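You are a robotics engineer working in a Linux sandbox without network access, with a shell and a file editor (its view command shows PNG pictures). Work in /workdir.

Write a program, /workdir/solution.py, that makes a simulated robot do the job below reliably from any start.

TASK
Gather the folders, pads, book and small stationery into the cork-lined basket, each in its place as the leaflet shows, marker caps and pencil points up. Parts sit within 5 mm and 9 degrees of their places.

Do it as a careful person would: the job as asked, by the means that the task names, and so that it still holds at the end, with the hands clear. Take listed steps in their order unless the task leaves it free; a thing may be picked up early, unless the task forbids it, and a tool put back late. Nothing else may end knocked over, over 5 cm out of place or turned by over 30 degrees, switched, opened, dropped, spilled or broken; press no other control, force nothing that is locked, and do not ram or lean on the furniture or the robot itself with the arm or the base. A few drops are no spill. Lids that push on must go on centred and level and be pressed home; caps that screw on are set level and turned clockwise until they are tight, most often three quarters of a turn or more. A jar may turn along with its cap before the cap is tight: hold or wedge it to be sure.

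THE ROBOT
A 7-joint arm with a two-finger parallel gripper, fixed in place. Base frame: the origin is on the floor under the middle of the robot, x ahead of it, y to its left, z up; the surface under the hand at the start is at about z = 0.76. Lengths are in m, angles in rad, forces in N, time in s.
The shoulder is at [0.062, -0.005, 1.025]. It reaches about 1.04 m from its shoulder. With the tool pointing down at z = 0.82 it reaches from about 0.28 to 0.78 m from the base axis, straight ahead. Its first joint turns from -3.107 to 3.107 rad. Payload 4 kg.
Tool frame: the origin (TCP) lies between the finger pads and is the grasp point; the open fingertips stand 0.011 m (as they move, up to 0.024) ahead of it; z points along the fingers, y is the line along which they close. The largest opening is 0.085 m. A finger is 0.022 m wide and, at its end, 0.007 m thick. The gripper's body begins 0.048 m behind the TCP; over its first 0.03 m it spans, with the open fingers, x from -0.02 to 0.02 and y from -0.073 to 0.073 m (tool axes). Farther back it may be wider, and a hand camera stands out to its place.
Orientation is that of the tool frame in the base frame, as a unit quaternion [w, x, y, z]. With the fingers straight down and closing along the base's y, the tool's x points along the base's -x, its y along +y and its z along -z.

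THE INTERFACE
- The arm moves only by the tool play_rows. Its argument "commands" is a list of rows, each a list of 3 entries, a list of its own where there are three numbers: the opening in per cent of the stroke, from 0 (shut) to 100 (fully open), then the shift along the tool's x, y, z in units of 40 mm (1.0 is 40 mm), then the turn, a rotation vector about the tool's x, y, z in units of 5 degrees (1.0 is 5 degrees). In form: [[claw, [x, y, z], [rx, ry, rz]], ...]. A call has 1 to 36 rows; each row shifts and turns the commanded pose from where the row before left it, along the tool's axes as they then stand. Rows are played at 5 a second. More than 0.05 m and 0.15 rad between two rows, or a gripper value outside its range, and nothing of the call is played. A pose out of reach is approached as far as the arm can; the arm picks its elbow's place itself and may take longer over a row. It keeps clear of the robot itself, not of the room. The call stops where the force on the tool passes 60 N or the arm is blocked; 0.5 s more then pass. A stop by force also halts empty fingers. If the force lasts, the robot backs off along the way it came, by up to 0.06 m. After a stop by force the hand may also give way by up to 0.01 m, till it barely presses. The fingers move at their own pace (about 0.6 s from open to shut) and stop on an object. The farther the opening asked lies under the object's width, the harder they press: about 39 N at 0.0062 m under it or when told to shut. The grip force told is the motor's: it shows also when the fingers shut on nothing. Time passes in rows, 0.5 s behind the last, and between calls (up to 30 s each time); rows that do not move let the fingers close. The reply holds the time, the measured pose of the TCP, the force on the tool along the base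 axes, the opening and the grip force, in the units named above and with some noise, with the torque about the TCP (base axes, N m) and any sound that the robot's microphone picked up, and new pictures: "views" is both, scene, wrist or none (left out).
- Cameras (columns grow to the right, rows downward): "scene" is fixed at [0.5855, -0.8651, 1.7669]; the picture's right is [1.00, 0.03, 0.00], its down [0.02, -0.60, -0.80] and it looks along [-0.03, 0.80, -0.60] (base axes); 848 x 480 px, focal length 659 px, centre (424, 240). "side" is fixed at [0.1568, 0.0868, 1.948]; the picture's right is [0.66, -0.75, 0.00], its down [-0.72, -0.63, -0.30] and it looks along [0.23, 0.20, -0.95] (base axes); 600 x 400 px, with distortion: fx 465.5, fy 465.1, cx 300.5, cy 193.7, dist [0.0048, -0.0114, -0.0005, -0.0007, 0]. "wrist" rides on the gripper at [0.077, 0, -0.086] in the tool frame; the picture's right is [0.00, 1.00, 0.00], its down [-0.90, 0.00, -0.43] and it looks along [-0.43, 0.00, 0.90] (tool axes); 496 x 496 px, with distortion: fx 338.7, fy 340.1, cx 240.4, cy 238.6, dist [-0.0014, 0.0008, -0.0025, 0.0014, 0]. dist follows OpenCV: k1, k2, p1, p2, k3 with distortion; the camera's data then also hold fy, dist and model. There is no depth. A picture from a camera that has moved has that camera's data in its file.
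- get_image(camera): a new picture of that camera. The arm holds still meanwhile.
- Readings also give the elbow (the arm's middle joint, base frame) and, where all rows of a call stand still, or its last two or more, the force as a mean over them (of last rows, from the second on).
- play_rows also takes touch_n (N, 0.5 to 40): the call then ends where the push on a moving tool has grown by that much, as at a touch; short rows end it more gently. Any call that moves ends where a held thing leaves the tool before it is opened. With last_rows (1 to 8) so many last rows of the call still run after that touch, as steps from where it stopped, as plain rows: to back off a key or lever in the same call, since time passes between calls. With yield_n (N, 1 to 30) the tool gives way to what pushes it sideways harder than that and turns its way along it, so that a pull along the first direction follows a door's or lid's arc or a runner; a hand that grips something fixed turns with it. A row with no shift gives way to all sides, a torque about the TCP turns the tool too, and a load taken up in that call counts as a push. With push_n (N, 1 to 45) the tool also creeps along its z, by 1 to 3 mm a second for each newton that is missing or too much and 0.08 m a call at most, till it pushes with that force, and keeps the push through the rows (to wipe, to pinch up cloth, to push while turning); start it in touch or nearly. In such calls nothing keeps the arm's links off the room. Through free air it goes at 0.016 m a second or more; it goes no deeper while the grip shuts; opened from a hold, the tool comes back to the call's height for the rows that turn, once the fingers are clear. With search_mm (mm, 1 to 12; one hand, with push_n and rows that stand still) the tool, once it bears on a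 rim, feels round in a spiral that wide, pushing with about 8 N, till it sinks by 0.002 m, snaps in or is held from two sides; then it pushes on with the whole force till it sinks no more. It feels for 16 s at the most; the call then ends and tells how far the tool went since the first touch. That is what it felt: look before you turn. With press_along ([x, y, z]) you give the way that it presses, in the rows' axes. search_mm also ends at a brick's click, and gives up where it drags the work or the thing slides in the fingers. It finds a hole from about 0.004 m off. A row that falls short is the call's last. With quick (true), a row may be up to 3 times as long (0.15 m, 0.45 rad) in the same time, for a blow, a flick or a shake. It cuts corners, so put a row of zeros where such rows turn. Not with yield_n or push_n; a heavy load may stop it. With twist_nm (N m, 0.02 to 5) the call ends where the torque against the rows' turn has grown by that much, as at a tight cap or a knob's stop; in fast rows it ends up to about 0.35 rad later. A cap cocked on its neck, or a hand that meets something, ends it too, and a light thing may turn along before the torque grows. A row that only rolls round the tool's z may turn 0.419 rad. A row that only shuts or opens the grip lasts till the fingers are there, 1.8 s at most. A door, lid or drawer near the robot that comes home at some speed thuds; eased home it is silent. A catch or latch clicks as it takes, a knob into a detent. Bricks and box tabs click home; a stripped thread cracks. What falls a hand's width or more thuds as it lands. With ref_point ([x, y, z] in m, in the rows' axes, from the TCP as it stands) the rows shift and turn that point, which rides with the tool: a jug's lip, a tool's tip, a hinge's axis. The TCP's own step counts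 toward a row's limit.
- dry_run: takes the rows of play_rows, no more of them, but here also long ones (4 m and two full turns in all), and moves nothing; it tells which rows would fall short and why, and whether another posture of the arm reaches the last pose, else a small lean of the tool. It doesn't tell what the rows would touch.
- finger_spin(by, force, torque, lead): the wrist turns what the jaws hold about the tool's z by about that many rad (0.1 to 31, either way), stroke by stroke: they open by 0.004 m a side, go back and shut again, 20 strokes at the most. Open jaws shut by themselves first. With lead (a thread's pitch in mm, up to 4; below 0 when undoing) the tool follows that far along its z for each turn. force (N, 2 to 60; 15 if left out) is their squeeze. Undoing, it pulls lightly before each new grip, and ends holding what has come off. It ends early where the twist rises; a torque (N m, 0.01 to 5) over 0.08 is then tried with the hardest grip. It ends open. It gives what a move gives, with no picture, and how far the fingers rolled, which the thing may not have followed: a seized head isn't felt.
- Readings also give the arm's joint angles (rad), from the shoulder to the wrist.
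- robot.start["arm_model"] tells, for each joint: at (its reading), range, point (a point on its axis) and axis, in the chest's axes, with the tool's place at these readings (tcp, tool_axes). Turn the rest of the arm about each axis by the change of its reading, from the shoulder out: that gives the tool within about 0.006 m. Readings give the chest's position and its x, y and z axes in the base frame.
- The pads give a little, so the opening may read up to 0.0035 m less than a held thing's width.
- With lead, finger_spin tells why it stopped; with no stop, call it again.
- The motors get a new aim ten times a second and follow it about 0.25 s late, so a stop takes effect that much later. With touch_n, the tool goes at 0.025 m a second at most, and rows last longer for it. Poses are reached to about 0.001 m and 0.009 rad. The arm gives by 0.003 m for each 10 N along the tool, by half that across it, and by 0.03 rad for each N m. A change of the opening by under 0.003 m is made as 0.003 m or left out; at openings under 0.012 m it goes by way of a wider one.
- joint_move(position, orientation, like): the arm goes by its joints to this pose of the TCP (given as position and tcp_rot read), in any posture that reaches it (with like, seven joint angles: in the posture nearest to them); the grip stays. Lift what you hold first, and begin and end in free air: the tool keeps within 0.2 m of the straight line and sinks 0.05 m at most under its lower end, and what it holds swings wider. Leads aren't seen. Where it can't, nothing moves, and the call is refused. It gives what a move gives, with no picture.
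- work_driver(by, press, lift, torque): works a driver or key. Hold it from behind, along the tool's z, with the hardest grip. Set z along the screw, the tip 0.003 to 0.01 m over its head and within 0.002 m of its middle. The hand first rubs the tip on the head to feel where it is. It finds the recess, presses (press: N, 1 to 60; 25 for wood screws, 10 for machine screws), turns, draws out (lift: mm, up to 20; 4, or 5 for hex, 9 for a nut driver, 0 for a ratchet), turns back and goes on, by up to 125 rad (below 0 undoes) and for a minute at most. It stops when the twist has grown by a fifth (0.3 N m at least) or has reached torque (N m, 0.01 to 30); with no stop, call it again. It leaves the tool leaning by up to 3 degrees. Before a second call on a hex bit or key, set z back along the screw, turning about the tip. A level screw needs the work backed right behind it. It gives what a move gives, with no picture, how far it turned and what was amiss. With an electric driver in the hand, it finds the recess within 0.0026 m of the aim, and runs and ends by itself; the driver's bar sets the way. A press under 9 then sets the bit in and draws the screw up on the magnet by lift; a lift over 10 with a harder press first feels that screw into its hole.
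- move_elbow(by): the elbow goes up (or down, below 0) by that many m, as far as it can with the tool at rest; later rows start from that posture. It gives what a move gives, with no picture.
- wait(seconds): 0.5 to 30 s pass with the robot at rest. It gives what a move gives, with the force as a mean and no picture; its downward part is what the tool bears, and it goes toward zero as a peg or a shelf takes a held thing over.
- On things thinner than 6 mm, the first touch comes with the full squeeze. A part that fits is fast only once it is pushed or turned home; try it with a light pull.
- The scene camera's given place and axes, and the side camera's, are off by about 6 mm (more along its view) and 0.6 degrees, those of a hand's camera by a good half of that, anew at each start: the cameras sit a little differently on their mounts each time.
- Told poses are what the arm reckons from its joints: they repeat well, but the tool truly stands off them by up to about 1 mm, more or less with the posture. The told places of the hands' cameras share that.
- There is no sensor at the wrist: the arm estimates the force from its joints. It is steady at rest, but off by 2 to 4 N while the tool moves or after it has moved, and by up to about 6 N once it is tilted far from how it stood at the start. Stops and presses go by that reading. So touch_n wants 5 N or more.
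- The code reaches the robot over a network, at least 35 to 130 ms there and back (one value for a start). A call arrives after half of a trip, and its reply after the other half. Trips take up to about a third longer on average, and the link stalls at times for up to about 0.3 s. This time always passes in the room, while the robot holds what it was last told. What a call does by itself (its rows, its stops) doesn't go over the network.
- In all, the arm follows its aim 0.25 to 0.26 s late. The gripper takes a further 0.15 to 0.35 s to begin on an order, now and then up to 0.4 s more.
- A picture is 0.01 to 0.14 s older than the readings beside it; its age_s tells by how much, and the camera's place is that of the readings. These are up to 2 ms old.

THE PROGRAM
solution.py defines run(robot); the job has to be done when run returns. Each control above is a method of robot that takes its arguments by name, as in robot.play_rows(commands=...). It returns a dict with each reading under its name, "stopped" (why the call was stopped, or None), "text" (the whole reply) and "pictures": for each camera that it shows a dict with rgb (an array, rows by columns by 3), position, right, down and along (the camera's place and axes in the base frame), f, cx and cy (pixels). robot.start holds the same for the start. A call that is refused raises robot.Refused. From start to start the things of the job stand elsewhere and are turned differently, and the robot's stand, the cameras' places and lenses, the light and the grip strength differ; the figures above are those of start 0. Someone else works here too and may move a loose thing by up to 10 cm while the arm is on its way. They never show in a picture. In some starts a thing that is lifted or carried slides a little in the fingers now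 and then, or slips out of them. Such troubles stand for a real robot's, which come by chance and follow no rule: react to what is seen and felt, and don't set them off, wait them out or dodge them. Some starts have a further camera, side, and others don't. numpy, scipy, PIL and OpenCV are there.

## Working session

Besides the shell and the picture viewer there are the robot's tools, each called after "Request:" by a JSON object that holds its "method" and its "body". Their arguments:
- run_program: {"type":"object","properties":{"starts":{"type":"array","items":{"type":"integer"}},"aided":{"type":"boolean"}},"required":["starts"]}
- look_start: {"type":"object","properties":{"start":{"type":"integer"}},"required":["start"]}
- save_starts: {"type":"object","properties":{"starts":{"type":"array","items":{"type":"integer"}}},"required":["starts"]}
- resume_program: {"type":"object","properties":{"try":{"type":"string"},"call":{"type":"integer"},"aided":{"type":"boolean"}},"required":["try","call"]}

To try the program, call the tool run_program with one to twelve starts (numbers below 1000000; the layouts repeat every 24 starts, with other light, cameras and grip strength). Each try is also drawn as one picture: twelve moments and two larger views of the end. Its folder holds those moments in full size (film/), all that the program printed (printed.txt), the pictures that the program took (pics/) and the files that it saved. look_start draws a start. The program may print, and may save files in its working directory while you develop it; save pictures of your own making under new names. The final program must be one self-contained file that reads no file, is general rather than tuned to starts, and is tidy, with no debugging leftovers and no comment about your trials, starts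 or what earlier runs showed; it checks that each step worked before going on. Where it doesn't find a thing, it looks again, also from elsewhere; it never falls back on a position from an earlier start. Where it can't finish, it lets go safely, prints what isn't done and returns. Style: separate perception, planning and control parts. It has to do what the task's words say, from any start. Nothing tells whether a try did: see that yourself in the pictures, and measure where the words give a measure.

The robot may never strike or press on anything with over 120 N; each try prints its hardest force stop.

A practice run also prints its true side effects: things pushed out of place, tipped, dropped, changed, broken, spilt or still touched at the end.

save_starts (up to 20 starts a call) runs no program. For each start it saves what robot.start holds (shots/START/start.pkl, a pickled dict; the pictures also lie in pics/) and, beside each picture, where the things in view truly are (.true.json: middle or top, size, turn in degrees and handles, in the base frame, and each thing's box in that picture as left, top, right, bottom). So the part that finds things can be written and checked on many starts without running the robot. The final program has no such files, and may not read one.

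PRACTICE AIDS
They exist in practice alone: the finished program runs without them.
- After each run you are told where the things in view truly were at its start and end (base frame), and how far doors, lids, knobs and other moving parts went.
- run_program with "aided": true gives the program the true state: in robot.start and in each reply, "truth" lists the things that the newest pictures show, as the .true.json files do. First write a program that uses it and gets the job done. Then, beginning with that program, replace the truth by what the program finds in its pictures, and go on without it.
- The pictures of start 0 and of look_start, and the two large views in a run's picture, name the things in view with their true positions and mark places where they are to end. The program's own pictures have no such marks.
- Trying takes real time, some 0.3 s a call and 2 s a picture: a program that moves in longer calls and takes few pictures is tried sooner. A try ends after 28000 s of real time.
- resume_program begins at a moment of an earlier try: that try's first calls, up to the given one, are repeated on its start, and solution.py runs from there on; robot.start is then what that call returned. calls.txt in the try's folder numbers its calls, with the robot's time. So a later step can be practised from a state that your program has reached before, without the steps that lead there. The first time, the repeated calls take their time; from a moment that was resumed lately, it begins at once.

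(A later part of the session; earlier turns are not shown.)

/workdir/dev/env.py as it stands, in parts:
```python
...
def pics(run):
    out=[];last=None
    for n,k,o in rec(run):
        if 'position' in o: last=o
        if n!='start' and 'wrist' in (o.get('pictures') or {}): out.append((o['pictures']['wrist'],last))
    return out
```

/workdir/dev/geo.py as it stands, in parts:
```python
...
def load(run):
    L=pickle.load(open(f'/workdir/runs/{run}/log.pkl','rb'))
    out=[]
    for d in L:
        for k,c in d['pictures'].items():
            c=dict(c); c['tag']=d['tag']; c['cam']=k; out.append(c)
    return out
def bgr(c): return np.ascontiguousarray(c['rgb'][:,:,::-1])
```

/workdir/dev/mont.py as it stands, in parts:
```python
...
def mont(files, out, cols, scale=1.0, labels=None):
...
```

View /workdir/dev/a.png

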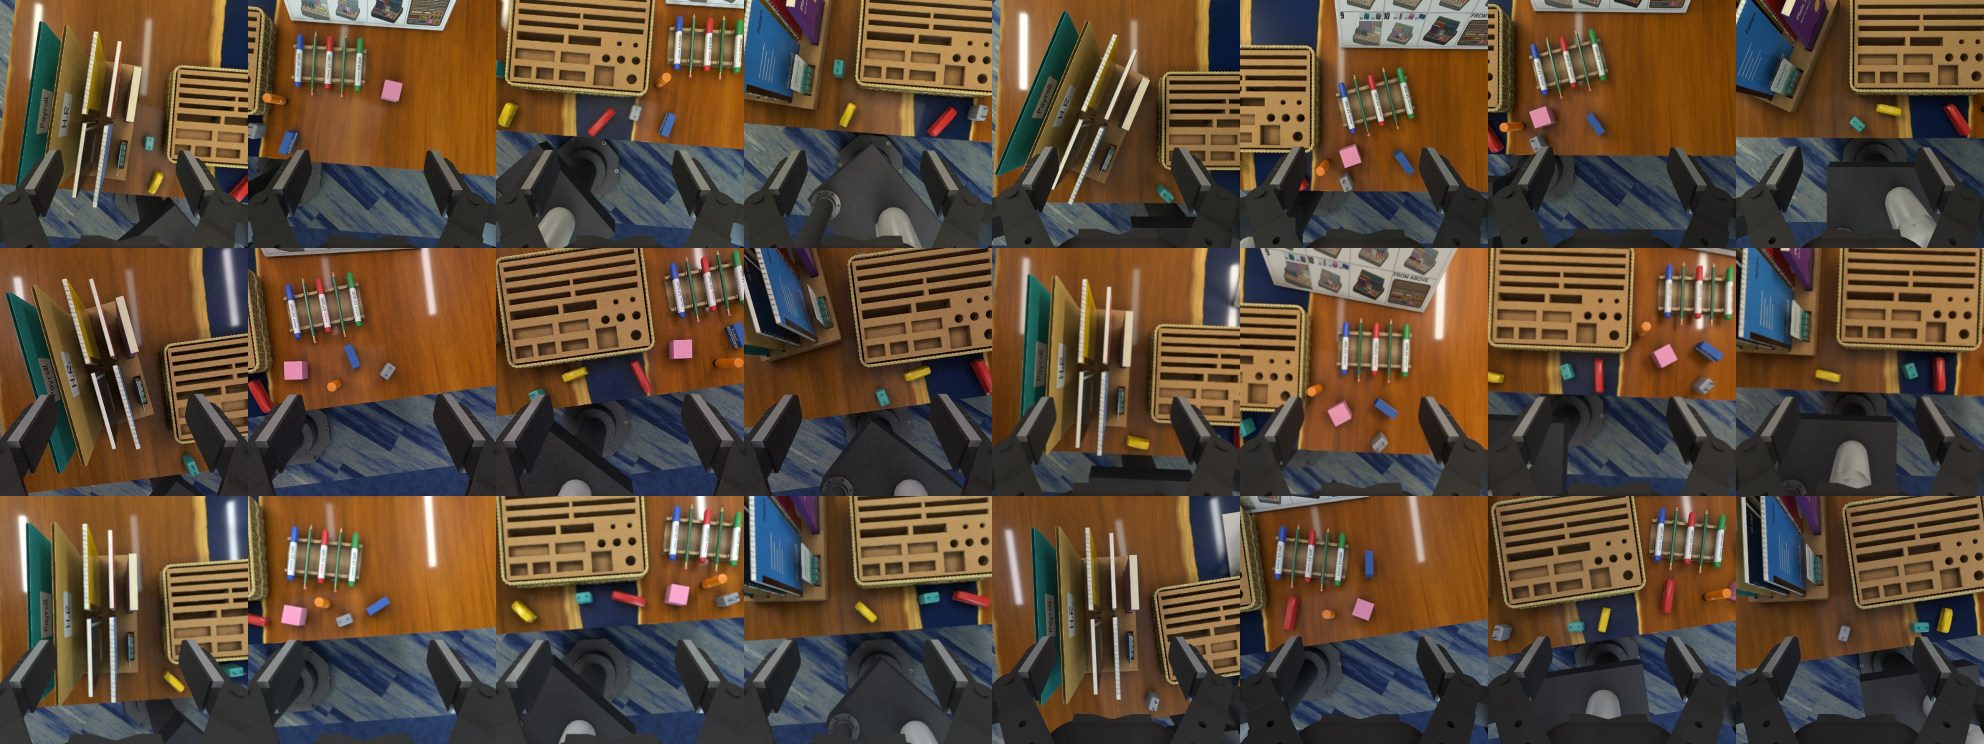

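```bash
cd /workdir && ls -la . dev dev/src runs && cat dev/src/a_geometry.py
```

```text
.:
total 48
drwxr-xr-x  7 agent agent  4096 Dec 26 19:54 .
drwxr-xr-x 22 root  root   4096 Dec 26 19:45 ..
drwxr-xr-x  3 agent agent  4096 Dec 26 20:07 dev
drwxr-xr-x  2 agent agent  4096 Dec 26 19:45 pics
drwxr-xr-x 12 agent agent  4096 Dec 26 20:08 runs
drwxr-xr-x 14 agent agent  4096 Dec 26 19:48 shots
-rw-r--r--  1 agent agent 16052 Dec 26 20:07 solution.py
drwxr-xr-x  3 agent agent  4096 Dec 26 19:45 start0

dev:
total 13896
drwxr-xr-x 3 agent agent    4096 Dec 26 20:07 .
drwxr-xr-x 7 agent agent    4096 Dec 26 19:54 ..
-rw-r--r-- 1 agent agent 2548065 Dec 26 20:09 a.png
-rw-r--r-- 1 agent agent   14452 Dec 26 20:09 all.py
-rw-r--r-- 1 agent agent 2265939 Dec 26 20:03 b.png
-rw-r--r-- 1 agent agent     410 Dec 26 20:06 build.py
-rw-r--r-- 1 agent agent 3488723 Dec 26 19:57 c.png
-rw-r--r-- 1 agent agent     746 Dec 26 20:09 env.py
-rw-r--r-- 1 agent agent    1290 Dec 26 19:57 geo.py
-rw-r--r-- 1 agent agent    2782 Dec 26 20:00 lib0.py
-rw-r--r-- 1 agent agent    1996 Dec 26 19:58 m1.py
-rw-r--r-- 1 agent agent     243 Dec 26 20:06 m1c.py
-rw-r--r-- 1 agent agent    3586 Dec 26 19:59 m2.py
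-rw-r--r-- 1 agent agent     758 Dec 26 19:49 mont.py
-rw-r--r-- 1 agent agent    1243 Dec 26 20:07 p_survey.py
-rw-r--r-- 1 agent agent     355 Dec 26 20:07 rec.py
drwxr-xr-x 2 agent agent    4096 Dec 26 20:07 src
-rw-r--r-- 1 agent agent     691 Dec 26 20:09 t1.py
-rw-r--r-- 1 agent agent 2359951 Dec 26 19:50 z_0_scene.png
-rw-r--r-- 1 agent agent 2131917 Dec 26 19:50 z_4_scene.png
-rw-r--r-- 1 agent agent 1343562 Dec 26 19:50 z_4_side.png

dev/src:
total 28
drwxr-xr-x 2 agent agent 4096 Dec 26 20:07 .
drwxr-xr-x 3 agent agent 4096 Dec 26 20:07 ..
-rw-r--r-- 1 agent agent 5600 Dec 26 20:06 a_geometry.py
-rw-r--r-- 1 agent agent 5127 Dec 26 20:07 b_robot.py
-rw-r--r-- 1 agent agent 3725 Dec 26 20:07 f_control.py

runs:
total 48
drwxr-xr-x 12 agent agent 4096 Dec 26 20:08 .
drwxr-xr-x  7 agent agent 4096 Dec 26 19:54 ..
drwxr-xr-x  3 agent agent 4096 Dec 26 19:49 002_start1
drwxr-xr-x  4 agent agent 4096 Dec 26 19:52 003_start4
drwxr-xr-x  4 agent agent 4096 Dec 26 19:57 004_start4
drwxr-xr-x  4 agent agent 4096 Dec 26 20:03 005_start4
drwxr-xr-x  4 agent agent 4096 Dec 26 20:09 006_start0
drwxr-xr-x  4 agent agent 4096 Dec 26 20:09 006_start1
drwxr-xr-x  4 agent agent 4096 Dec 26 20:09 006_start10
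drwxr-xr-x  4 agent agent 4096 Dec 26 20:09 006_start3
drwxr-xr-x  4 agent agent 4096 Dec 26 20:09 006_start5
drwxr-xr-x  4 agent agent 4096 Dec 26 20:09 006_start8
"""Fills the cork-lined basket with the stationery, step by step as its leaflet shows.

Parts: geometry helpers, what is known of the things, perception, planning, control, the job.
Poses are 4x4 matrices in the base frame; lengths are in metres, angles in radians.
"""
import itertools
from dataclasses import dataclass, field

import cv2
import numpy as np
from scipy.optimize import least_squares
from scipy.spatial.transform import Rotation

# ======================================================================================
# Geometry
# ======================================================================================

MM = 0.001
DEG = np.pi / 180
X, Y, Z = np.eye(3)


def unit(v):
    v = np.asarray(v, float)
    return v / np.maximum(np.linalg.norm(v, axis=-1, keepdims=True), 1e-12)


def rot(vector):
    """Rotation matrix of a rotation vector."""
    return cv2.Rodrigues(np.asarray(vector, float).reshape(3, 1))[0]


def rotvec(matrix):
    return Rotation.from_matrix(matrix[:3, :3]).as_rotvec()


def pose(position=(0, 0, 0), rotation=None):
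    out = np.eye(4)
    out[:3, 3] = position
    if rotation is not None:
        out[:3, :3] = rotation
    return out


def turn(vector):
    return pose(rotation=rot(vector))


def upright(x, y, z, yaw):
    return pose((x, y, z), rot(Z * yaw))


def twist(six):
    """Pose of a shift and a rotation vector."""
    return pose(six[:3], rot(six[3:6]))


def inverse(frame):
    return pose(-frame[:3, :3].T @ frame[:3, 3], frame[:3, :3].T)


def carry(frame, points):
    return np.asarray(points, float) @ frame[:3, :3].T + frame[:3, 3]


def shifted(frame, by):
    """The pose moved by a vector given in the base frame."""
    return pose(by) @ frame


def yaw_of(frame):
    return np.arctan2(frame[1, 0], frame[0, 0])


def wrap(angle):
    return (angle + np.pi) % (2 * np.pi) - np.pi


def gap(a, b):
    """Distance and angle between two poses."""
    return np.linalg.norm(a[:3, 3] - b[:3, 3]), np.linalg.norm(rotvec(a[:3, :3].T @ b[:3, :3]))


def between(a, b, share):
    step = rotvec(a[:3, :3].T @ b[:3, :3])
    return pose(a[:3, 3] + share * (b[:3, 3] - a[:3, 3]), a[:3, :3] @ rot(share * step))


def subdivide(a, b, length, angle):
    """Poses after a, up to b, no farther apart than the given length and angle."""
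    distance, rotation = gap(a, b)
    count = max(1, int(np.ceil(max(distance / length, rotation / angle) - 1e-9)))
    return [between(a, b, (k + 1) / count) for k in range(count)]


def box_corners(size, centre=(0, 0, 0)):
    return np.array(list(itertools.product((-0.5, 0.5), repeat=3))) * size + centre


@dataclass
class Box:
    frame: np.ndarray
    size: np.ndarray
    name: str = ""

    @staticmethod
    def spanning(x, y, z, name=""):
        """The box between the given limits along the three axes."""
        limits = np.sort(np.array([x, y, z], float), axis=1)
        return Box(pose(limits.mean(1)), limits[:, 1] - limits[:, 0], name)

    @staticmethod
    def bar(a, b, width, thickness, name=""):
        """A bar from a to b with its ends drawn out; the width lies along x where it can."""
        a, b = np.asarray(a, float), np.asarray(b, float)
        along = unit(b - a)
        across = unit(np.cross(along, X if abs(along[0]) < 0.9 else Y))
        axes = np.array([np.cross(across, along), across, along]).T
        return Box(pose((a + b) / 2, axes), np.array([width, thickness, np.linalg.norm(b - a) + thickness]), name)

    def at(self, frame):
        return Box(frame @ self.frame, self.size, self.name)

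    def grown(self, by):
        return Box(self.frame, self.size + 2 * np.asarray(by), self.name)

    def corners(self):
        return carry(self.frame, box_corners(self.size))

    def blocks(self, eye, points):
        """Which of the points the box hides from the eye."""
        back = inverse(self.frame)
        start = carry(back, eye)
        way = carry(back, points) - start
        way[np.abs(way) < 1e-12] = 1e-12
        a, b = (-self.size / 2 - start) / way, (self.size / 2 - start) / way
        enter, leave = np.minimum(a, b).max(-1), np.maximum(a, b).min(-1)
        return (enter < leave) & (enter < 1) & (leave > 0)


def separations(frames, sizes, others, cutoff=0.04):
    """Gaps between boxes (given as frames and sizes) and other boxes, by separating axes.

    One row a box, one column for each of the others. Overlaps are negative; wide gaps read as the cutoff.
    """
    their_frames = np.array([box.frame for box in others])
    their_halves = np.array([box.size for box in others]) / 2
    halves = sizes / 2
    offset = frames[:, None, :3, 3] - their_frames[None, :, :3, 3]
    local = np.einsum("nmi,mij->nmj", offset, their_frames[:, :3, :3])
    outside = np.linalg.norm(np.maximum(np.abs(local) - their_halves, 0), axis=2)
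    i, j = np.nonzero(outside - np.linalg.norm(halves, axis=1)[:, None] < cutoff)
    gaps = np.full(outside.shape, cutoff)
    if len(i):
        mine, theirs = frames[i, :3, :3].transpose(0, 2, 1), their_frames[j, :3, :3].transpose(0, 2, 1)
        crossed = np.cross(mine[:, :, None], theirs[:, None, :]).reshape(-1, 9, 3)
        axes = unit(np.concatenate([mine, theirs, crossed], axis=1))
        apart = np.abs(axes @ offset[i, j][:, :, None])[:, :, 0]
        apart -= (np.abs(axes @ mine.transpose(0, 2, 1)) @ halves[i][:, :, None])[:, :, 0]
        apart -= (np.abs(axes @ theirs.transpose(0, 2, 1)) @ their_halves[j][:, :, None])[:, :, 0]
        apart[np.linalg.norm(axes, axis=2) < 0.5] = -np.inf
        gaps[i, j] = np.minimum(apart.max(1), cutoff)
    return gaps
```

```bash
cd /workdir && cat dev/src/b_robot.py dev/src/f_control.py dev/env.py dev/build.py dev/rec.py dev/p_survey.py
```

```text
# ======================================================================================
# The robot's shape and kinematics
# ======================================================================================

FULL_OPENING = 0.0853
CAMERA_MOUNT = pose((0.077, 0, -0.086), rot(Y * -25.46 * DEG) @ rot(Z * 90 * DEG))
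TOOL_DOWN = np.diag([1.0, -1.0, -1.0])  # fingers down, the camera towards +x


def fingertip(opening):
    """How far the fingertips stand ahead of the TCP; they swing on links."""
    return np.sqrt(0.0575**2 - (opening / 2 - 0.0057) ** 2) - 0.033


def hand_boxes(opening):
    """The gripper, its cameras and the wrist, in the tool frame."""
    tip, half = fingertip(opening), opening / 2
    swing = np.arcsin(0.037 / 0.0575) - np.arcsin((half - 0.0057) / 0.0575) - 0.12
    boxes = []
    for side in (-1, 1):
        knuckle = np.array([0, side * (half + 0.0255), tip - 0.051])
        crank = np.array([0, side * (0.0306 + 0.0317 * np.cos(swing)), -0.0835 + 0.0317 * np.sin(swing)])
        root = np.array([0, side * (half + 0.0075), tip - 0.0445])
        boxes += [
            Box.spanning((-0.011, 0.011), (side * half, side * (half + 0.0075)), (tip - 0.038, tip), "pad"),
            Box.bar((0, side * (half + 0.0055), tip - 0.019), root + Y * side * 0.004, 0.022, 0.011, "finger"),
            Box.bar((0, side * (half + 0.011), tip - 0.040), knuckle, 0.027, 0.013, "finger"),
            Box.bar(knuckle, crank, 0.027, 0.013, "finger"),
            Box.bar((0, side * 0.0306, -0.0835), crank, 0.02, 0.014, "finger"),
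            Box.bar((0, side * 0.0132, -0.0775), root, 0.039, 0.012, "finger"),
        ]
    return boxes + [
        Box.spanning((-0.031, 0.031), (-0.0425, 0.0425), (-0.11, -0.0635), "palm"),
        Box.spanning((-0.058, -0.03), (-0.021, 0.021), (-0.125, -0.075), "plug"),
        Box.spanning((0.062, 0.105), (-0.016, 0.016), (-0.122, -0.079), "camera"),
        Box.spanning((0.03, 0.07), (-0.008, 0.008), (-0.135, -0.098), "camera"),
        Box.spanning((0.03, 0.084), (-0.05, 0.05), (-0.175, -0.136), "camera"),
        Box.spanning((-0.04, 0.04), (-0.04, 0.04), (-0.22, -0.1), "wrist"),
        Box.spanning((-0.05, 0.05), (-0.05, 0.05), (-0.355, -0.22), "wrist"),
    ]


class Kinematics:
    """The arm as turns about its joints' axes; the spare freedom keeps the elbow up."""

    LIMIT_MARGIN = 0.06
    STRAIGHTEST_ELBOW = 0.3

    def __init__(self, start):
        model = start["arm_model"]
        chest = pose(start["chest position"], np.array(start["chest axes"]).T)
        self.zero = np.array(model["at"])
        self.axes = unit(model["axis"]) @ chest[:3, :3].T
        self.points = carry(chest, model["point"])
        self.tool = chest @ pose(model["tcp"], Rotation.from_matrix(np.array(model["tool_axes"]).T).as_matrix())
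        self.low, self.high = (np.array(model["range"]) + [self.LIMIT_MARGIN, -self.LIMIT_MARGIN]).T
        self.low[3] = self.STRAIGHTEST_ELBOW
        self.shoulder = self.points[1]

    def chain(self, joints):
        """The tool's pose, and a point on each joint's axis with that axis."""
        rotation, shift = np.eye(3), np.zeros(3)
        points, axes = np.empty((7, 3)), np.empty((7, 3))
        for k, change in enumerate(joints - self.zero):
            points[k], axes[k] = rotation @ self.points[k] + shift, rotation @ self.axes[k]
            rotation = rotation @ rot(self.axes[k] * change)
            shift = points[k] - rotation @ self.points[k]
        return pose(shift, rotation) @ self.tool, points, axes

    def forward(self, joints):
        return self.chain(joints)[0]

    def solve(self, target, seed=None):
        """Joint angles for a pose, near the seed or else in the plain posture; None if out of reach."""
        joints = self._plain_posture(target) if seed is None else np.array(seed, float)
        for _ in range(40):
            tool, points, axes = self.chain(joints)
            spin = cv2.Rodrigues(target[:3, :3] @ tool[:3, :3].T)[0].ravel()
            error = np.r_[target[:3, 3] - tool[:3, 3], 0.3 * spin]
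            if np.abs(error).max() < 2e-4:
                if seed is None:
                    joints[6] = wrap(joints[6])
                return joints if np.all((joints > self.low) & (joints < self.high)) else None
            jacobian = np.vstack([np.cross(axes, tool[:3, 3] - points).T, 0.3 * axes.T])
            jacobian[:, 2] = 0
            step = jacobian.T @ np.linalg.solve(jacobian @ jacobian.T + 1e-4 * np.eye(6), error)
            joints = joints + step * min(1, 0.5 / np.abs(step).max())
        return None

    def _plain_posture(self, target):
        wrist = target[:3, 3] - 0.31 * target[:3, 2] - self.shoulder
        joints = np.array([np.arctan2(wrist[1], wrist[0]), 0.4, 0, 1.5, 0, 1.2, 0])
        tool = self.forward(joints)
        side = tool[:3, :3].T @ target[:3, 0]
        joints[6] = np.arctan2(side[1], side[0]) * np.sign(self.chain(joints)[2][6] @ tool[:3, 2])
        return joints

    def forearm(self, joints):
        points = self.chain(joints)[1]
        return Box.bar(points[3], points[5], 0.11, 0.11, "forearm")


# ======================================================================================
# Control
# ======================================================================================


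class Trouble(Exception):
    """A step did not go as planned."""


class Arm:
    """Moves the tool along poses and keeps the latest readings."""

    ROWS_A_CALL = 36
    ROW_SHIFT, ROW_TURN = 0.04, 5 * DEG
    BRISK, STEADY, GENTLE = (0.04, 0.12), (0.025, 0.075), (0.008, 0.03)  # length and angle of a row

    def __init__(self, robot):
        self.robot = robot
        self.kinematics = Kinematics(robot.start)
        self.reading = robot.start
        self.aim = self.tool
        self.claw = 100.0

    @property
    def tool(self):
        w, x, y, z = self.reading["tcp_rot"]
        return pose(self.reading["position"], Rotation.from_quat([x, y, z, w]).as_matrix())

    @property
    def joints(self):
        return np.array(self.reading["joint angles"])

    @property
    def opening(self):
        return self.reading["grip_width"]

    @property
    def force(self):
        return np.array(self.reading["wrist_force"])

    def play(self, poses, rest=0, **options):
        """Plays one call's worth of poses. Returns why the arm stopped early, or None."""
        rows, last = [], self.aim
        for following in list(poses) + [poses[-1] if len(poses) else self.aim] * rest:
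            step = inverse(last) @ following
            rows.append([self.claw, (step[:3, 3] / self.ROW_SHIFT).tolist(), (rotvec(step) / self.ROW_TURN).tolist()])
            last = following
        self.reading = self.robot.play_rows(commands=rows, **options)
        self.aim = self.tool if self.reading["stopped"] else last
        return self.reading["stopped"]

    def glide(self, path, pace=STEADY):
        """Follows a path through free air, easing in and out."""
        path = [self.aim] + list(path)
        spans = [max(np.divide(gap(a, b), pace)) for a, b in zip(path, path[1:])]
        marks = np.r_[0, np.cumsum(spans)]
        calls = max(1, int(np.ceil(marks[-1] / (self.ROWS_A_CALL - 4))))
        share = marks[-1] / calls
        count = int(np.ceil(share)) + 2
        speeds = np.minimum(np.minimum(np.arange(count) + 1, count - np.arange(count)) / 3, 1)
        for call in range(calls):
            poses = []
            for mark in share * (call + np.cumsum(speeds) / speeds.sum()):
                k = min(np.searchsorted(marks, mark, side="right") - 1, len(spans) - 1)
                poses.append(between(path[k], path[k + 1], min(1, (mark - marks[k]) / max(spans[k], 1e-9))))
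            stopped = self.play(poses, rest=1)
            distance, angle = gap(self.tool, self.aim)
            if stopped or distance > 6 * MM or angle > 2 * DEG:
                self.aim = self.tool
                raise Trouble(f"the arm fell short of its path ({stopped or 'out of reach'})")

    def swing(self, target, joints):
        """Goes to a pose by the joints, in the posture nearest to the given one."""
        x, y, z, w = Rotation.from_matrix(target[:3, :3]).as_quat()
        try:
            self.reading = self.robot.joint_move(
                position=target[:3, 3].tolist(), orientation=[w, x, y, z], like=np.asarray(joints).tolist()
            )
        except self.robot.Refused as refusal:
            raise Trouble(f"the arm refused a joint move ({refusal})") from refusal
        self.aim = self.tool if self.reading["stopped"] else target

    def set_opening(self, opening):
        self.claw = float(np.clip(100 * opening / FULL_OPENING, 0, 100))
        self.play([], rest=2)

    def picture(self, camera="wrist"):
        return self.robot.get_image(camera=camera)["pictures"][camera]


import sys,pickle,json,time; sys.path.insert(0,'/workdir/dev')
import build; build.load_all(globals())
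from geo import load,bgr,start
from mont import mont
np.set_printoptions(suppress=True,precision=4,linewidth=170)
def rec(run): return pickle.load(open(f'/workdir/runs/{run}/rec.pkl','rb'))
def campose(c): return pose(c['position'],Rotation.from_matrix(np.array([c['right'],c['down'],c['along']]).T).as_matrix())
def toolpose(o):
    w,x,y,z=o['tcp_rot'];return pose(o['position'],Rotation.from_quat([x,y,z,w]).as_matrix())
def pics(run):
    out=[];last=None
    for n,k,o in rec(run):
        if 'position' in o: last=o
        if n!='start' and 'wrist' in (o.get('pictures') or {}): out.append((o['pictures']['wrist'],last))
    return out
import glob,sys
src=''.join(open(f).read() for f in sorted(glob.glob('/workdir/dev/src/*.py')))
def load_all(g): exec(compile(src,'/workdir/dev/all.py','exec'),g); open('/workdir/dev/all.py','w').write(src)
if __name__=='__main__':
    extra=''.join('\n\n'+open(f).read() for f in sys.argv[1:])
    open('/workdir/solution.py','w').write(src.rstrip()+'\n'+extra)
    open('/workdir/dev/all.py','w').write(src)
import pickle as _pickle, time as _time
class Recorder:
    def __init__(s,r): s._r=r; s.start=r.start; s.Refused=r.Refused; s.log=[('start',{},r.start)]
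    def __getattr__(s,n):
        f=getattr(s._r,n)
        def g(**k):
            o=f(**k); s.log.append((n,k,o)); return o
        return g
    def save(s): _pickle.dump(s.log,open('rec.pkl','wb'))
def view_pose(target,heading,tilt,distance):
    h=np.array([np.cos(heading),np.sin(heading),0]); along=-h*np.sin(tilt)-Z*np.cos(tilt); right=np.cross(h,Z)
    return pose(np.array(target)-along*distance,np.array([right,np.cross(along,right),along]).T)@inverse(CAMERA_MOUNT)
def run(robot):
    robot=Recorder(robot); a=Arm(robot); k=a.kinematics
    tr=robot.start['truth']; tr=tr['things'] if isinstance(tr,dict) else tr
    def c(n): return np.mean([t['centre'] for t in tr if t['name']==n],0)
    rack=c('spiral notebook'); pens=c('pencil')
    mid=(rack+pens)/2; d=unit((pens-rack)*[1,1,0]); v=np.cross(Z,d); hd=np.arctan2(v[1],v[0]); mid[2]=0.81
    a.glide([shifted(a.aim,Z*(1.15-a.aim[2,3]))])
    first=True
    for du,dv,z,h,t,D in ((0,0,.81,0,0,.42),(-.3,0,.81,0,0,.46),(-.3,0,.9,-1.57,.35,.35),(0,0,.81,-1.57,.3,.38),(0,0,.81,0,.35,.4),(0,0,.81,1.57,.2,.4),(.3,-.05,.78,0,0,.45),(.45,-.15,.78,0,0,.45),(.1,-.2,.78,0,0,.45),(-.15,-.2,.78,0,0,.45)):
        p=mid+d*du+v*dv;p[2]=z
        T=view_pose(p,hd+h,t,D);q=k.solve(T)
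        if q is None: print('unreachable',du,dv,h);continue
        try: a.swing(T,q); a.play([],rest=1); a.picture()
        except Trouble as e: print(e)
    a.set_opening(0); a.picture()
    robot.save()
```

View /workdir/start0/pics/000_scene.png

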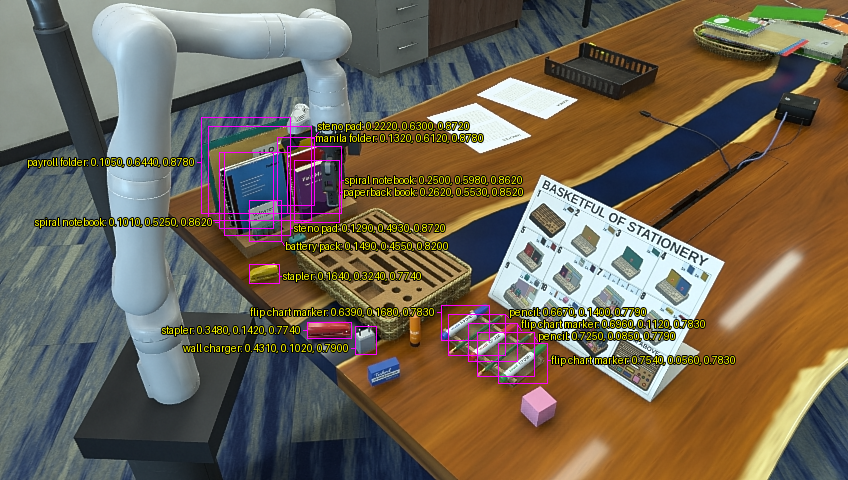

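```bash
cd /workdir && cat dev/m2.py dev/geo.py dev/mont.py dev/t1.py; ls runs/003_start4/pics runs/006_start0 shots/0 shots/0/pics; python3 - <<'E'
import json
d=json.load(open('/workdir/shots/0/pics/000_scene.true.json')) if False else None
import glob
f=sorted(glob.glob('/workdir/shots/0/pics/*scene*true.json'))[0]
print(open(f).read()[:1800])
E
```

```text
import sys; sys.path.insert(0,'dev')
exec(open('dev/src/a_geometry.py').read())
from geo import load,bgr
L=[c for c in load('004_start4')[:17]]
class View:
    def __init__(s,c):
        s.img=c['rgb'].astype(np.float32); s.told=pose(c['position'],Rotation.from_matrix(np.array([c['right'],c['down'],c['along']]).T).as_matrix()); s.c=c
        s.log=np.log(s.img.sum(2)+10); s.g=s.img.sum(2)
    def project(s,P,C):
        q=carry(inverse(s.told@C),P); x,y=q[:,0]/q[:,2],q[:,1]/q[:,2]; k1,k2,p1,p2,k3=s.c['dist']; r=x*x+y*y; g=1+r*(k1+r*k2)
        return np.c_[s.c['f']*(x*g+2*p1*x*y+p2*(r+2*x*x))+s.c['cx'],s.c['fy']*(y*g+p1*(r+2*y*y)+2*p2*x*y)+s.c['cy']]
V=[View(c) for c in L]
# pixel rects in the ortho picture
px=[(151,134,1403,172),(151,234,1403,272),(151,333,763,381),(792,333,1403,381),(160,441,753,489),(800,441,1395,489),(151,552,618,634),(663,552,987,635),(151,716,540,821),(601,716,888,821),(151,888,322,1000),(371,888,542,1000),(599,896,859,993),(941,824,1141,1019)]
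R=np.array([[(a+c)/8-180-14.25,135-(b+d)/8+6.5,(c-a)/4,(d-b)/4] for a,b,c,d in px])
H=np.array([[x/4-180-14.25,135-y/4+6.5,d/4] for x,y,d in ((1168,596,48),(1328,596,48),(1048,748,79),(1196,748,79),(1344,748,79),(1316,932,97))])
R=np.vstack([R,[0,0,331,241]])
def model(R,H):
    P=[];N=[]
    for k,(u,v,w,h) in enumerate(R):
        sg=-1 if k==14 else 1
        for ax,(a,b) in enumerate(((w,h),(h,w))):
            n=max(2,int(R0[k][2+ax]/6))
            t=np.linspace(-1,1,n)*(a/2-3)
            for s in (-1,1):
                p=np.zeros((n,3));p[:,ax]=t;p[:,1-ax]=s*b/2;P.append(p+[u,v,0]);q=np.zeros((n,3));q[:,1-ax]=s*sg;N.append(q)
    for u,v,d in H:
        a=np.arange(16)*np.pi/8;q=np.c_[np.cos(a),np.sin(a),0*a];P.append(q*d/2+[u,v,0]);N.append(q)
    return np.vstack(P)*MM,np.vstack(N)
R0=R.copy()
x=np.r_[0.001,0,-0.0022,0.0043,0.0042,0.0038,0.506-0.0065,-0.017-0.01425,0.816,-np.pi/2,0,0,R[:,:].ravel(),H.ravel()]
def unpack(x): return twist(x[:6]),upright(*x[6:10])@turn([x[10],x[11],0]),x[12:72].reshape(-1,4),x[72:].reshape(-1,3)
for it,rng in enumerate((3,2,2)):
    C,B,R,H=unpack(x);P,N=model(R,H);M=[]
    for v in V:
        uv=v.project(carry(B,P),C);t=unit(v.project(carry(B,P+np.cross(N,Z)*1e-4),C)-uv);n=np.c_[t[:,1],-t[:,0]]
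        n*=np.sign(((v.project(carry(B,P+N*1e-4),C)-uv)*n).sum(1))[:,None]
        s=np.arange(-rng-1,rng+1.01,0.25)
        pr=np.mean([cv2.remap(v.g,*(uv[:,None]+n[:,None]*s[:,None]+t[:,None]*o).astype(np.float32).transpose(2,0,1),cv2.INTER_CUBIC) for o in (-1,0,1)],0)
        g=pr[:,4:]-pr[:,:-4];k=g[:,1:-1].argmax(1)+1;i=np.arange(len(k));a,b,c=g[i,k-1],g[i,k],g[i,k+1]
        off=s[k+2]+0.25*np.clip(0.5*(a-c)/np.minimum(a-2*b+c,-1e-6),-1,1)
        ok=(b>15)&(uv.min(1)>6)&(uv.max(1)<490)&~((uv[:,1]>292)&(abs(uv[:,0]-240)>105))&(uv[:,1]<460)&(abs(off)<rng)
        M.append((ok,(uv+n*off[:,None])[ok],n[ok]))
    def res(x):
        C,B,R,H=unpack(x);P=carry(B,model(R,H)[0])
        return np.concatenate([((v.project(P[ok],C)-m)*n).sum(1) for v,(ok,m,n) in zip(V,M)]+[R[14,:2]*100,[(R[0,1]-R[0,1])],(R[2,1:2]-R[3,1:2])*100])
    s=least_squares(res,x,loss='soft_l1',f_scale=0.3,x_scale='jac');x=s.x
    print(np.median(abs(s.fun)),np.std(s.fun),len(s.fun))
np.set_printoptions(suppress=True,precision=4)
print(x[:12]);C,B,R,H=unpack(x);print(R.round(1));print(H.round(1))
# per-view residual pose
P=carry(B,model(R,H)[0])
for v,(ok,m,n) in zip(V,M):
    s=least_squares(lambda d:((v.project(P[ok]+np.r_[d[:3]],C)-m)*n).sum(1),np.zeros(3),loss='soft_l1',f_scale=0.3);print((s.x*1000).round(2),np.median(abs(s.fun)).round(2),end=' | ')
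import numpy as np, cv2, json, pickle
def camR(c): return np.array([c['right'],c['down'],c['along']],float).T
def K(c): return np.array([[c['f'],0,c['cx']],[0,c.get('fy',c['f']),c['cy']],[0,0,1]],float)
def ray(c,uv):
    uv=np.asarray(uv,float).reshape(-1,1,2)
    n=cv2.undistortPoints(uv,K(c),np.array(c.get('dist',[0]*5),float)).reshape(-1,2)
    d=np.c_[n,np.ones(len(n))]@camR(c).T
    return d/np.linalg.norm(d,axis=1,keepdims=True)
def proj(c,P):
    q=(np.asarray(P,float).reshape(-1,3)-np.array(c['position']))@camR(c)
    return cv2.projectPoints(q,np.zeros(3),np.zeros(3),K(c),np.array(c.get('dist',[0]*5),float))[0].reshape(-1,2)
def tri(obs):
    A=np.zeros((3,3));b=np.zeros(3)
    for c,uv in obs:
        d=ray(c,uv)[0];M=np.eye(3)-np.outer(d,d);A+=M;b+=M@np.array(c['position'])
    return np.linalg.solve(A,b)
def onz(c,uv,z):
    d=ray(c,uv);p=np.array(c['position']);return p+d*((z-p[2])/d[:,2])[:,None]
def start(i): return pickle.load(open(f'/workdir/shots/{i}/start.pkl','rb'))
def load(run):
    L=pickle.load(open(f'/workdir/runs/{run}/log.pkl','rb'))
    out=[]
    for d in L:
        for k,c in d['pictures'].items():
            c=dict(c); c['tag']=d['tag']; c['cam']=k; out.append(c)
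    return out
def bgr(c): return np.ascontiguousarray(c['rgb'][:,:,::-1])
import sys, cv2, numpy as np
def mont(files, out, cols, scale=1.0, labels=None):
    ims=[cv2.imread(f) if isinstance(f,str) else f for f in files]
    ims=[cv2.resize(i,None,fx=scale,fy=scale,interpolation=cv2.INTER_AREA if scale<1 else cv2.INTER_CUBIC) for i in ims]
    h=max(i.shape[0] for i in ims); w=max(i.shape[1] for i in ims)
    rows=(len(ims)+cols-1)//cols
    M=np.zeros((rows*h,cols*w,3),np.uint8)
    for k,i in enumerate(ims):
        r,c=divmod(k,cols); M[r*h:r*h+i.shape[0],c*w:c*w+i.shape[1]]=i
        if labels: cv2.putText(M,str(labels[k]),(c*w+4,r*h+16),0,0.5,(0,255,255),1)
    cv2.imwrite(out,M)
if __name__=='__main__':
    mont(sys.argv[4:],sys.argv[1],int(sys.argv[2]),float(sys.argv[3]),[f.split('/')[-1] for f in sys.argv[4:]])
from env import *
D=[];E=[];ims=[]
for s in (0,1,3,5,8,10):
    R=rec(f'006_start{s}');aim=None
    for n,k,o in R:
        if n=='joint_move': w,x,y,z=k['orientation'];aim=pose(k['position'],Rotation.from_quat([x,y,z,w]).as_matrix())
        if n=='play_rows': last=o
        if n=='get_image':
            c=campose(o['pictures']['wrist'])
            for L,T in ((D,toolpose(last)),(E,aim)):
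                M=inverse(T)@c;L.append(np.r_[M[:3,3]*1000,np.degrees(rotvec(M[:3,:3]@CAMERA_MOUNT[:3,:3].T))])
    P=pics(f'006_start{s}');ims+=[bgr(P[i][0]) for i in (1,-4,-3,-2)]
print('vs reading',np.mean(D,0),np.std(D,0));print('vs aim',np.mean(E,0),np.std(E,0))
mont(ims,'dev/a.png',8,0.5)
runs/003_start4/pics:
000_scene.json
000_scene.png
000_side.json
000_side.png
000_wrist.json
000_wrist.png
004_wrist.json
004_wrist.png
005_scene.json
005_scene.png
011_wrist.json
011_wrist.png
013_wrist.json
013_wrist.png
016_wrist.json
016_wrist.png
018_wrist.json
018_wrist.png
020_wrist.json
020_wrist.png
023_wrist.json
023_wrist.png
025_wrist.json
025_wrist.png
027_wrist.json
027_wrist.png
029_wrist.json
029_wrist.png
032_wrist.json
032_wrist.png
034_wrist.json
034_wrist.png
036_wrist.json
036_wrist.png
038_wrist.json
038_wrist.png

runs/006_start0:
calls.txt
film
film.png
pics
printed.txt
rec.pkl
solution.py

shots/0:
pics
start.pkl

shots/0/pics:
000_scene.json
000_scene.png
000_scene.true.json
000_side.json
000_side.png
000_side.true.json
000_wrist.json
000_wrist.png
000_wrist.true.json
{"time_s": 0.0, "things": [{"name": "manila folder", "centre": [0.132, 0.612, 0.878], "size": [0.305, 0.006, 0.225], "yaw": 41.0, "tilt": 2, "foot_top_z": [0.765, 0.99], "box": [208, 126, 311, 220]}, {"name": "payroll folder", "centre": [0.105, 0.644, 0.878], "size": [0.305, 0.006, 0.225], "yaw": 41.0, "tilt": 2, "foot_top_z": [0.765, 0.99], "box": [201, 117, 290, 213]}, {"name": "steno pad", "centre": [0.222, 0.63, 0.872], "size": [0.146, 0.008, 0.214], "yaw": 41.0, "tilt": 0, "foot_top_z": [0.765, 0.979], "box": [277, 137, 314, 205]}, {"name": "steno pad", "centre": [0.129, 0.493, 0.872], "size": [0.146, 0.008, 0.214], "yaw": 41.0, "tilt": 0, "foot_top_z": [0.765, 0.979], "box": [224, 152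, 290, 235]}, {"name": "spiral notebook", "centre": [0.25, 0.598, 0.862], "size": [0.142, 0.008, 0.195], "yaw": 41.0, "tilt": 0, "foot_top_z": [0.765, 0.96], "box": [287, 146, 341, 213]}, {"name": "spiral notebook", "centre": [0.101, 0.525, 0.862], "size": [0.142, 0.008, 0.195], "yaw": 41.0, "tilt": 0, "foot_top_z": [0.765, 0.96], "box": [219, 152, 273, 228]}, {"name": "paperback book", "centre": [0.262, 0.553, 0.852], "size": [0.11, 0.016, 0.175], "yaw": 41.0, "tilt": 0, "foot_top_z": [0.765, 0.94], "box": [294, 160, 339, 222]}, {"name": "battery pack", "centre": [0.149, 0.455, 0.82], "size": [0.075, 0.017, 0.11], "yaw": 41.0, "tilt": 0, "foot_top_z": [0.765, 0.875], "box": [249, 200, 281, 241]}, {"name": "pencil", "centre": [0.667, 0.14, 0.779], "size": [0.007, 0.008, 0.175], "yaw": -44.0, "tilt": 90, "foot_top_z": [0.774, 0.784], "box": [448, 314, 505, 355]}, {"name": "pencil", "centre": [0.725, 0.085, 0.779], "size": [0.007, 0.008, 0.175], "yaw": -44.0, "tilt": 90, "foot_top_z": [0.774, 0.784], "box": [477, 332, 534, 376]}, {"name": "flip chart marker", "centre": [0.696, 0.112, 0.
```

```bash
cd /workdir && cat > dev/t2.py <<'E'
from env import *
P=pics('006_start3')
mont([bgr(p[0]) for p in P][:12],'dev/a.png',4,0.9)
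print(len(P))
E
python3 dev/t2.py
```

```text
10
```

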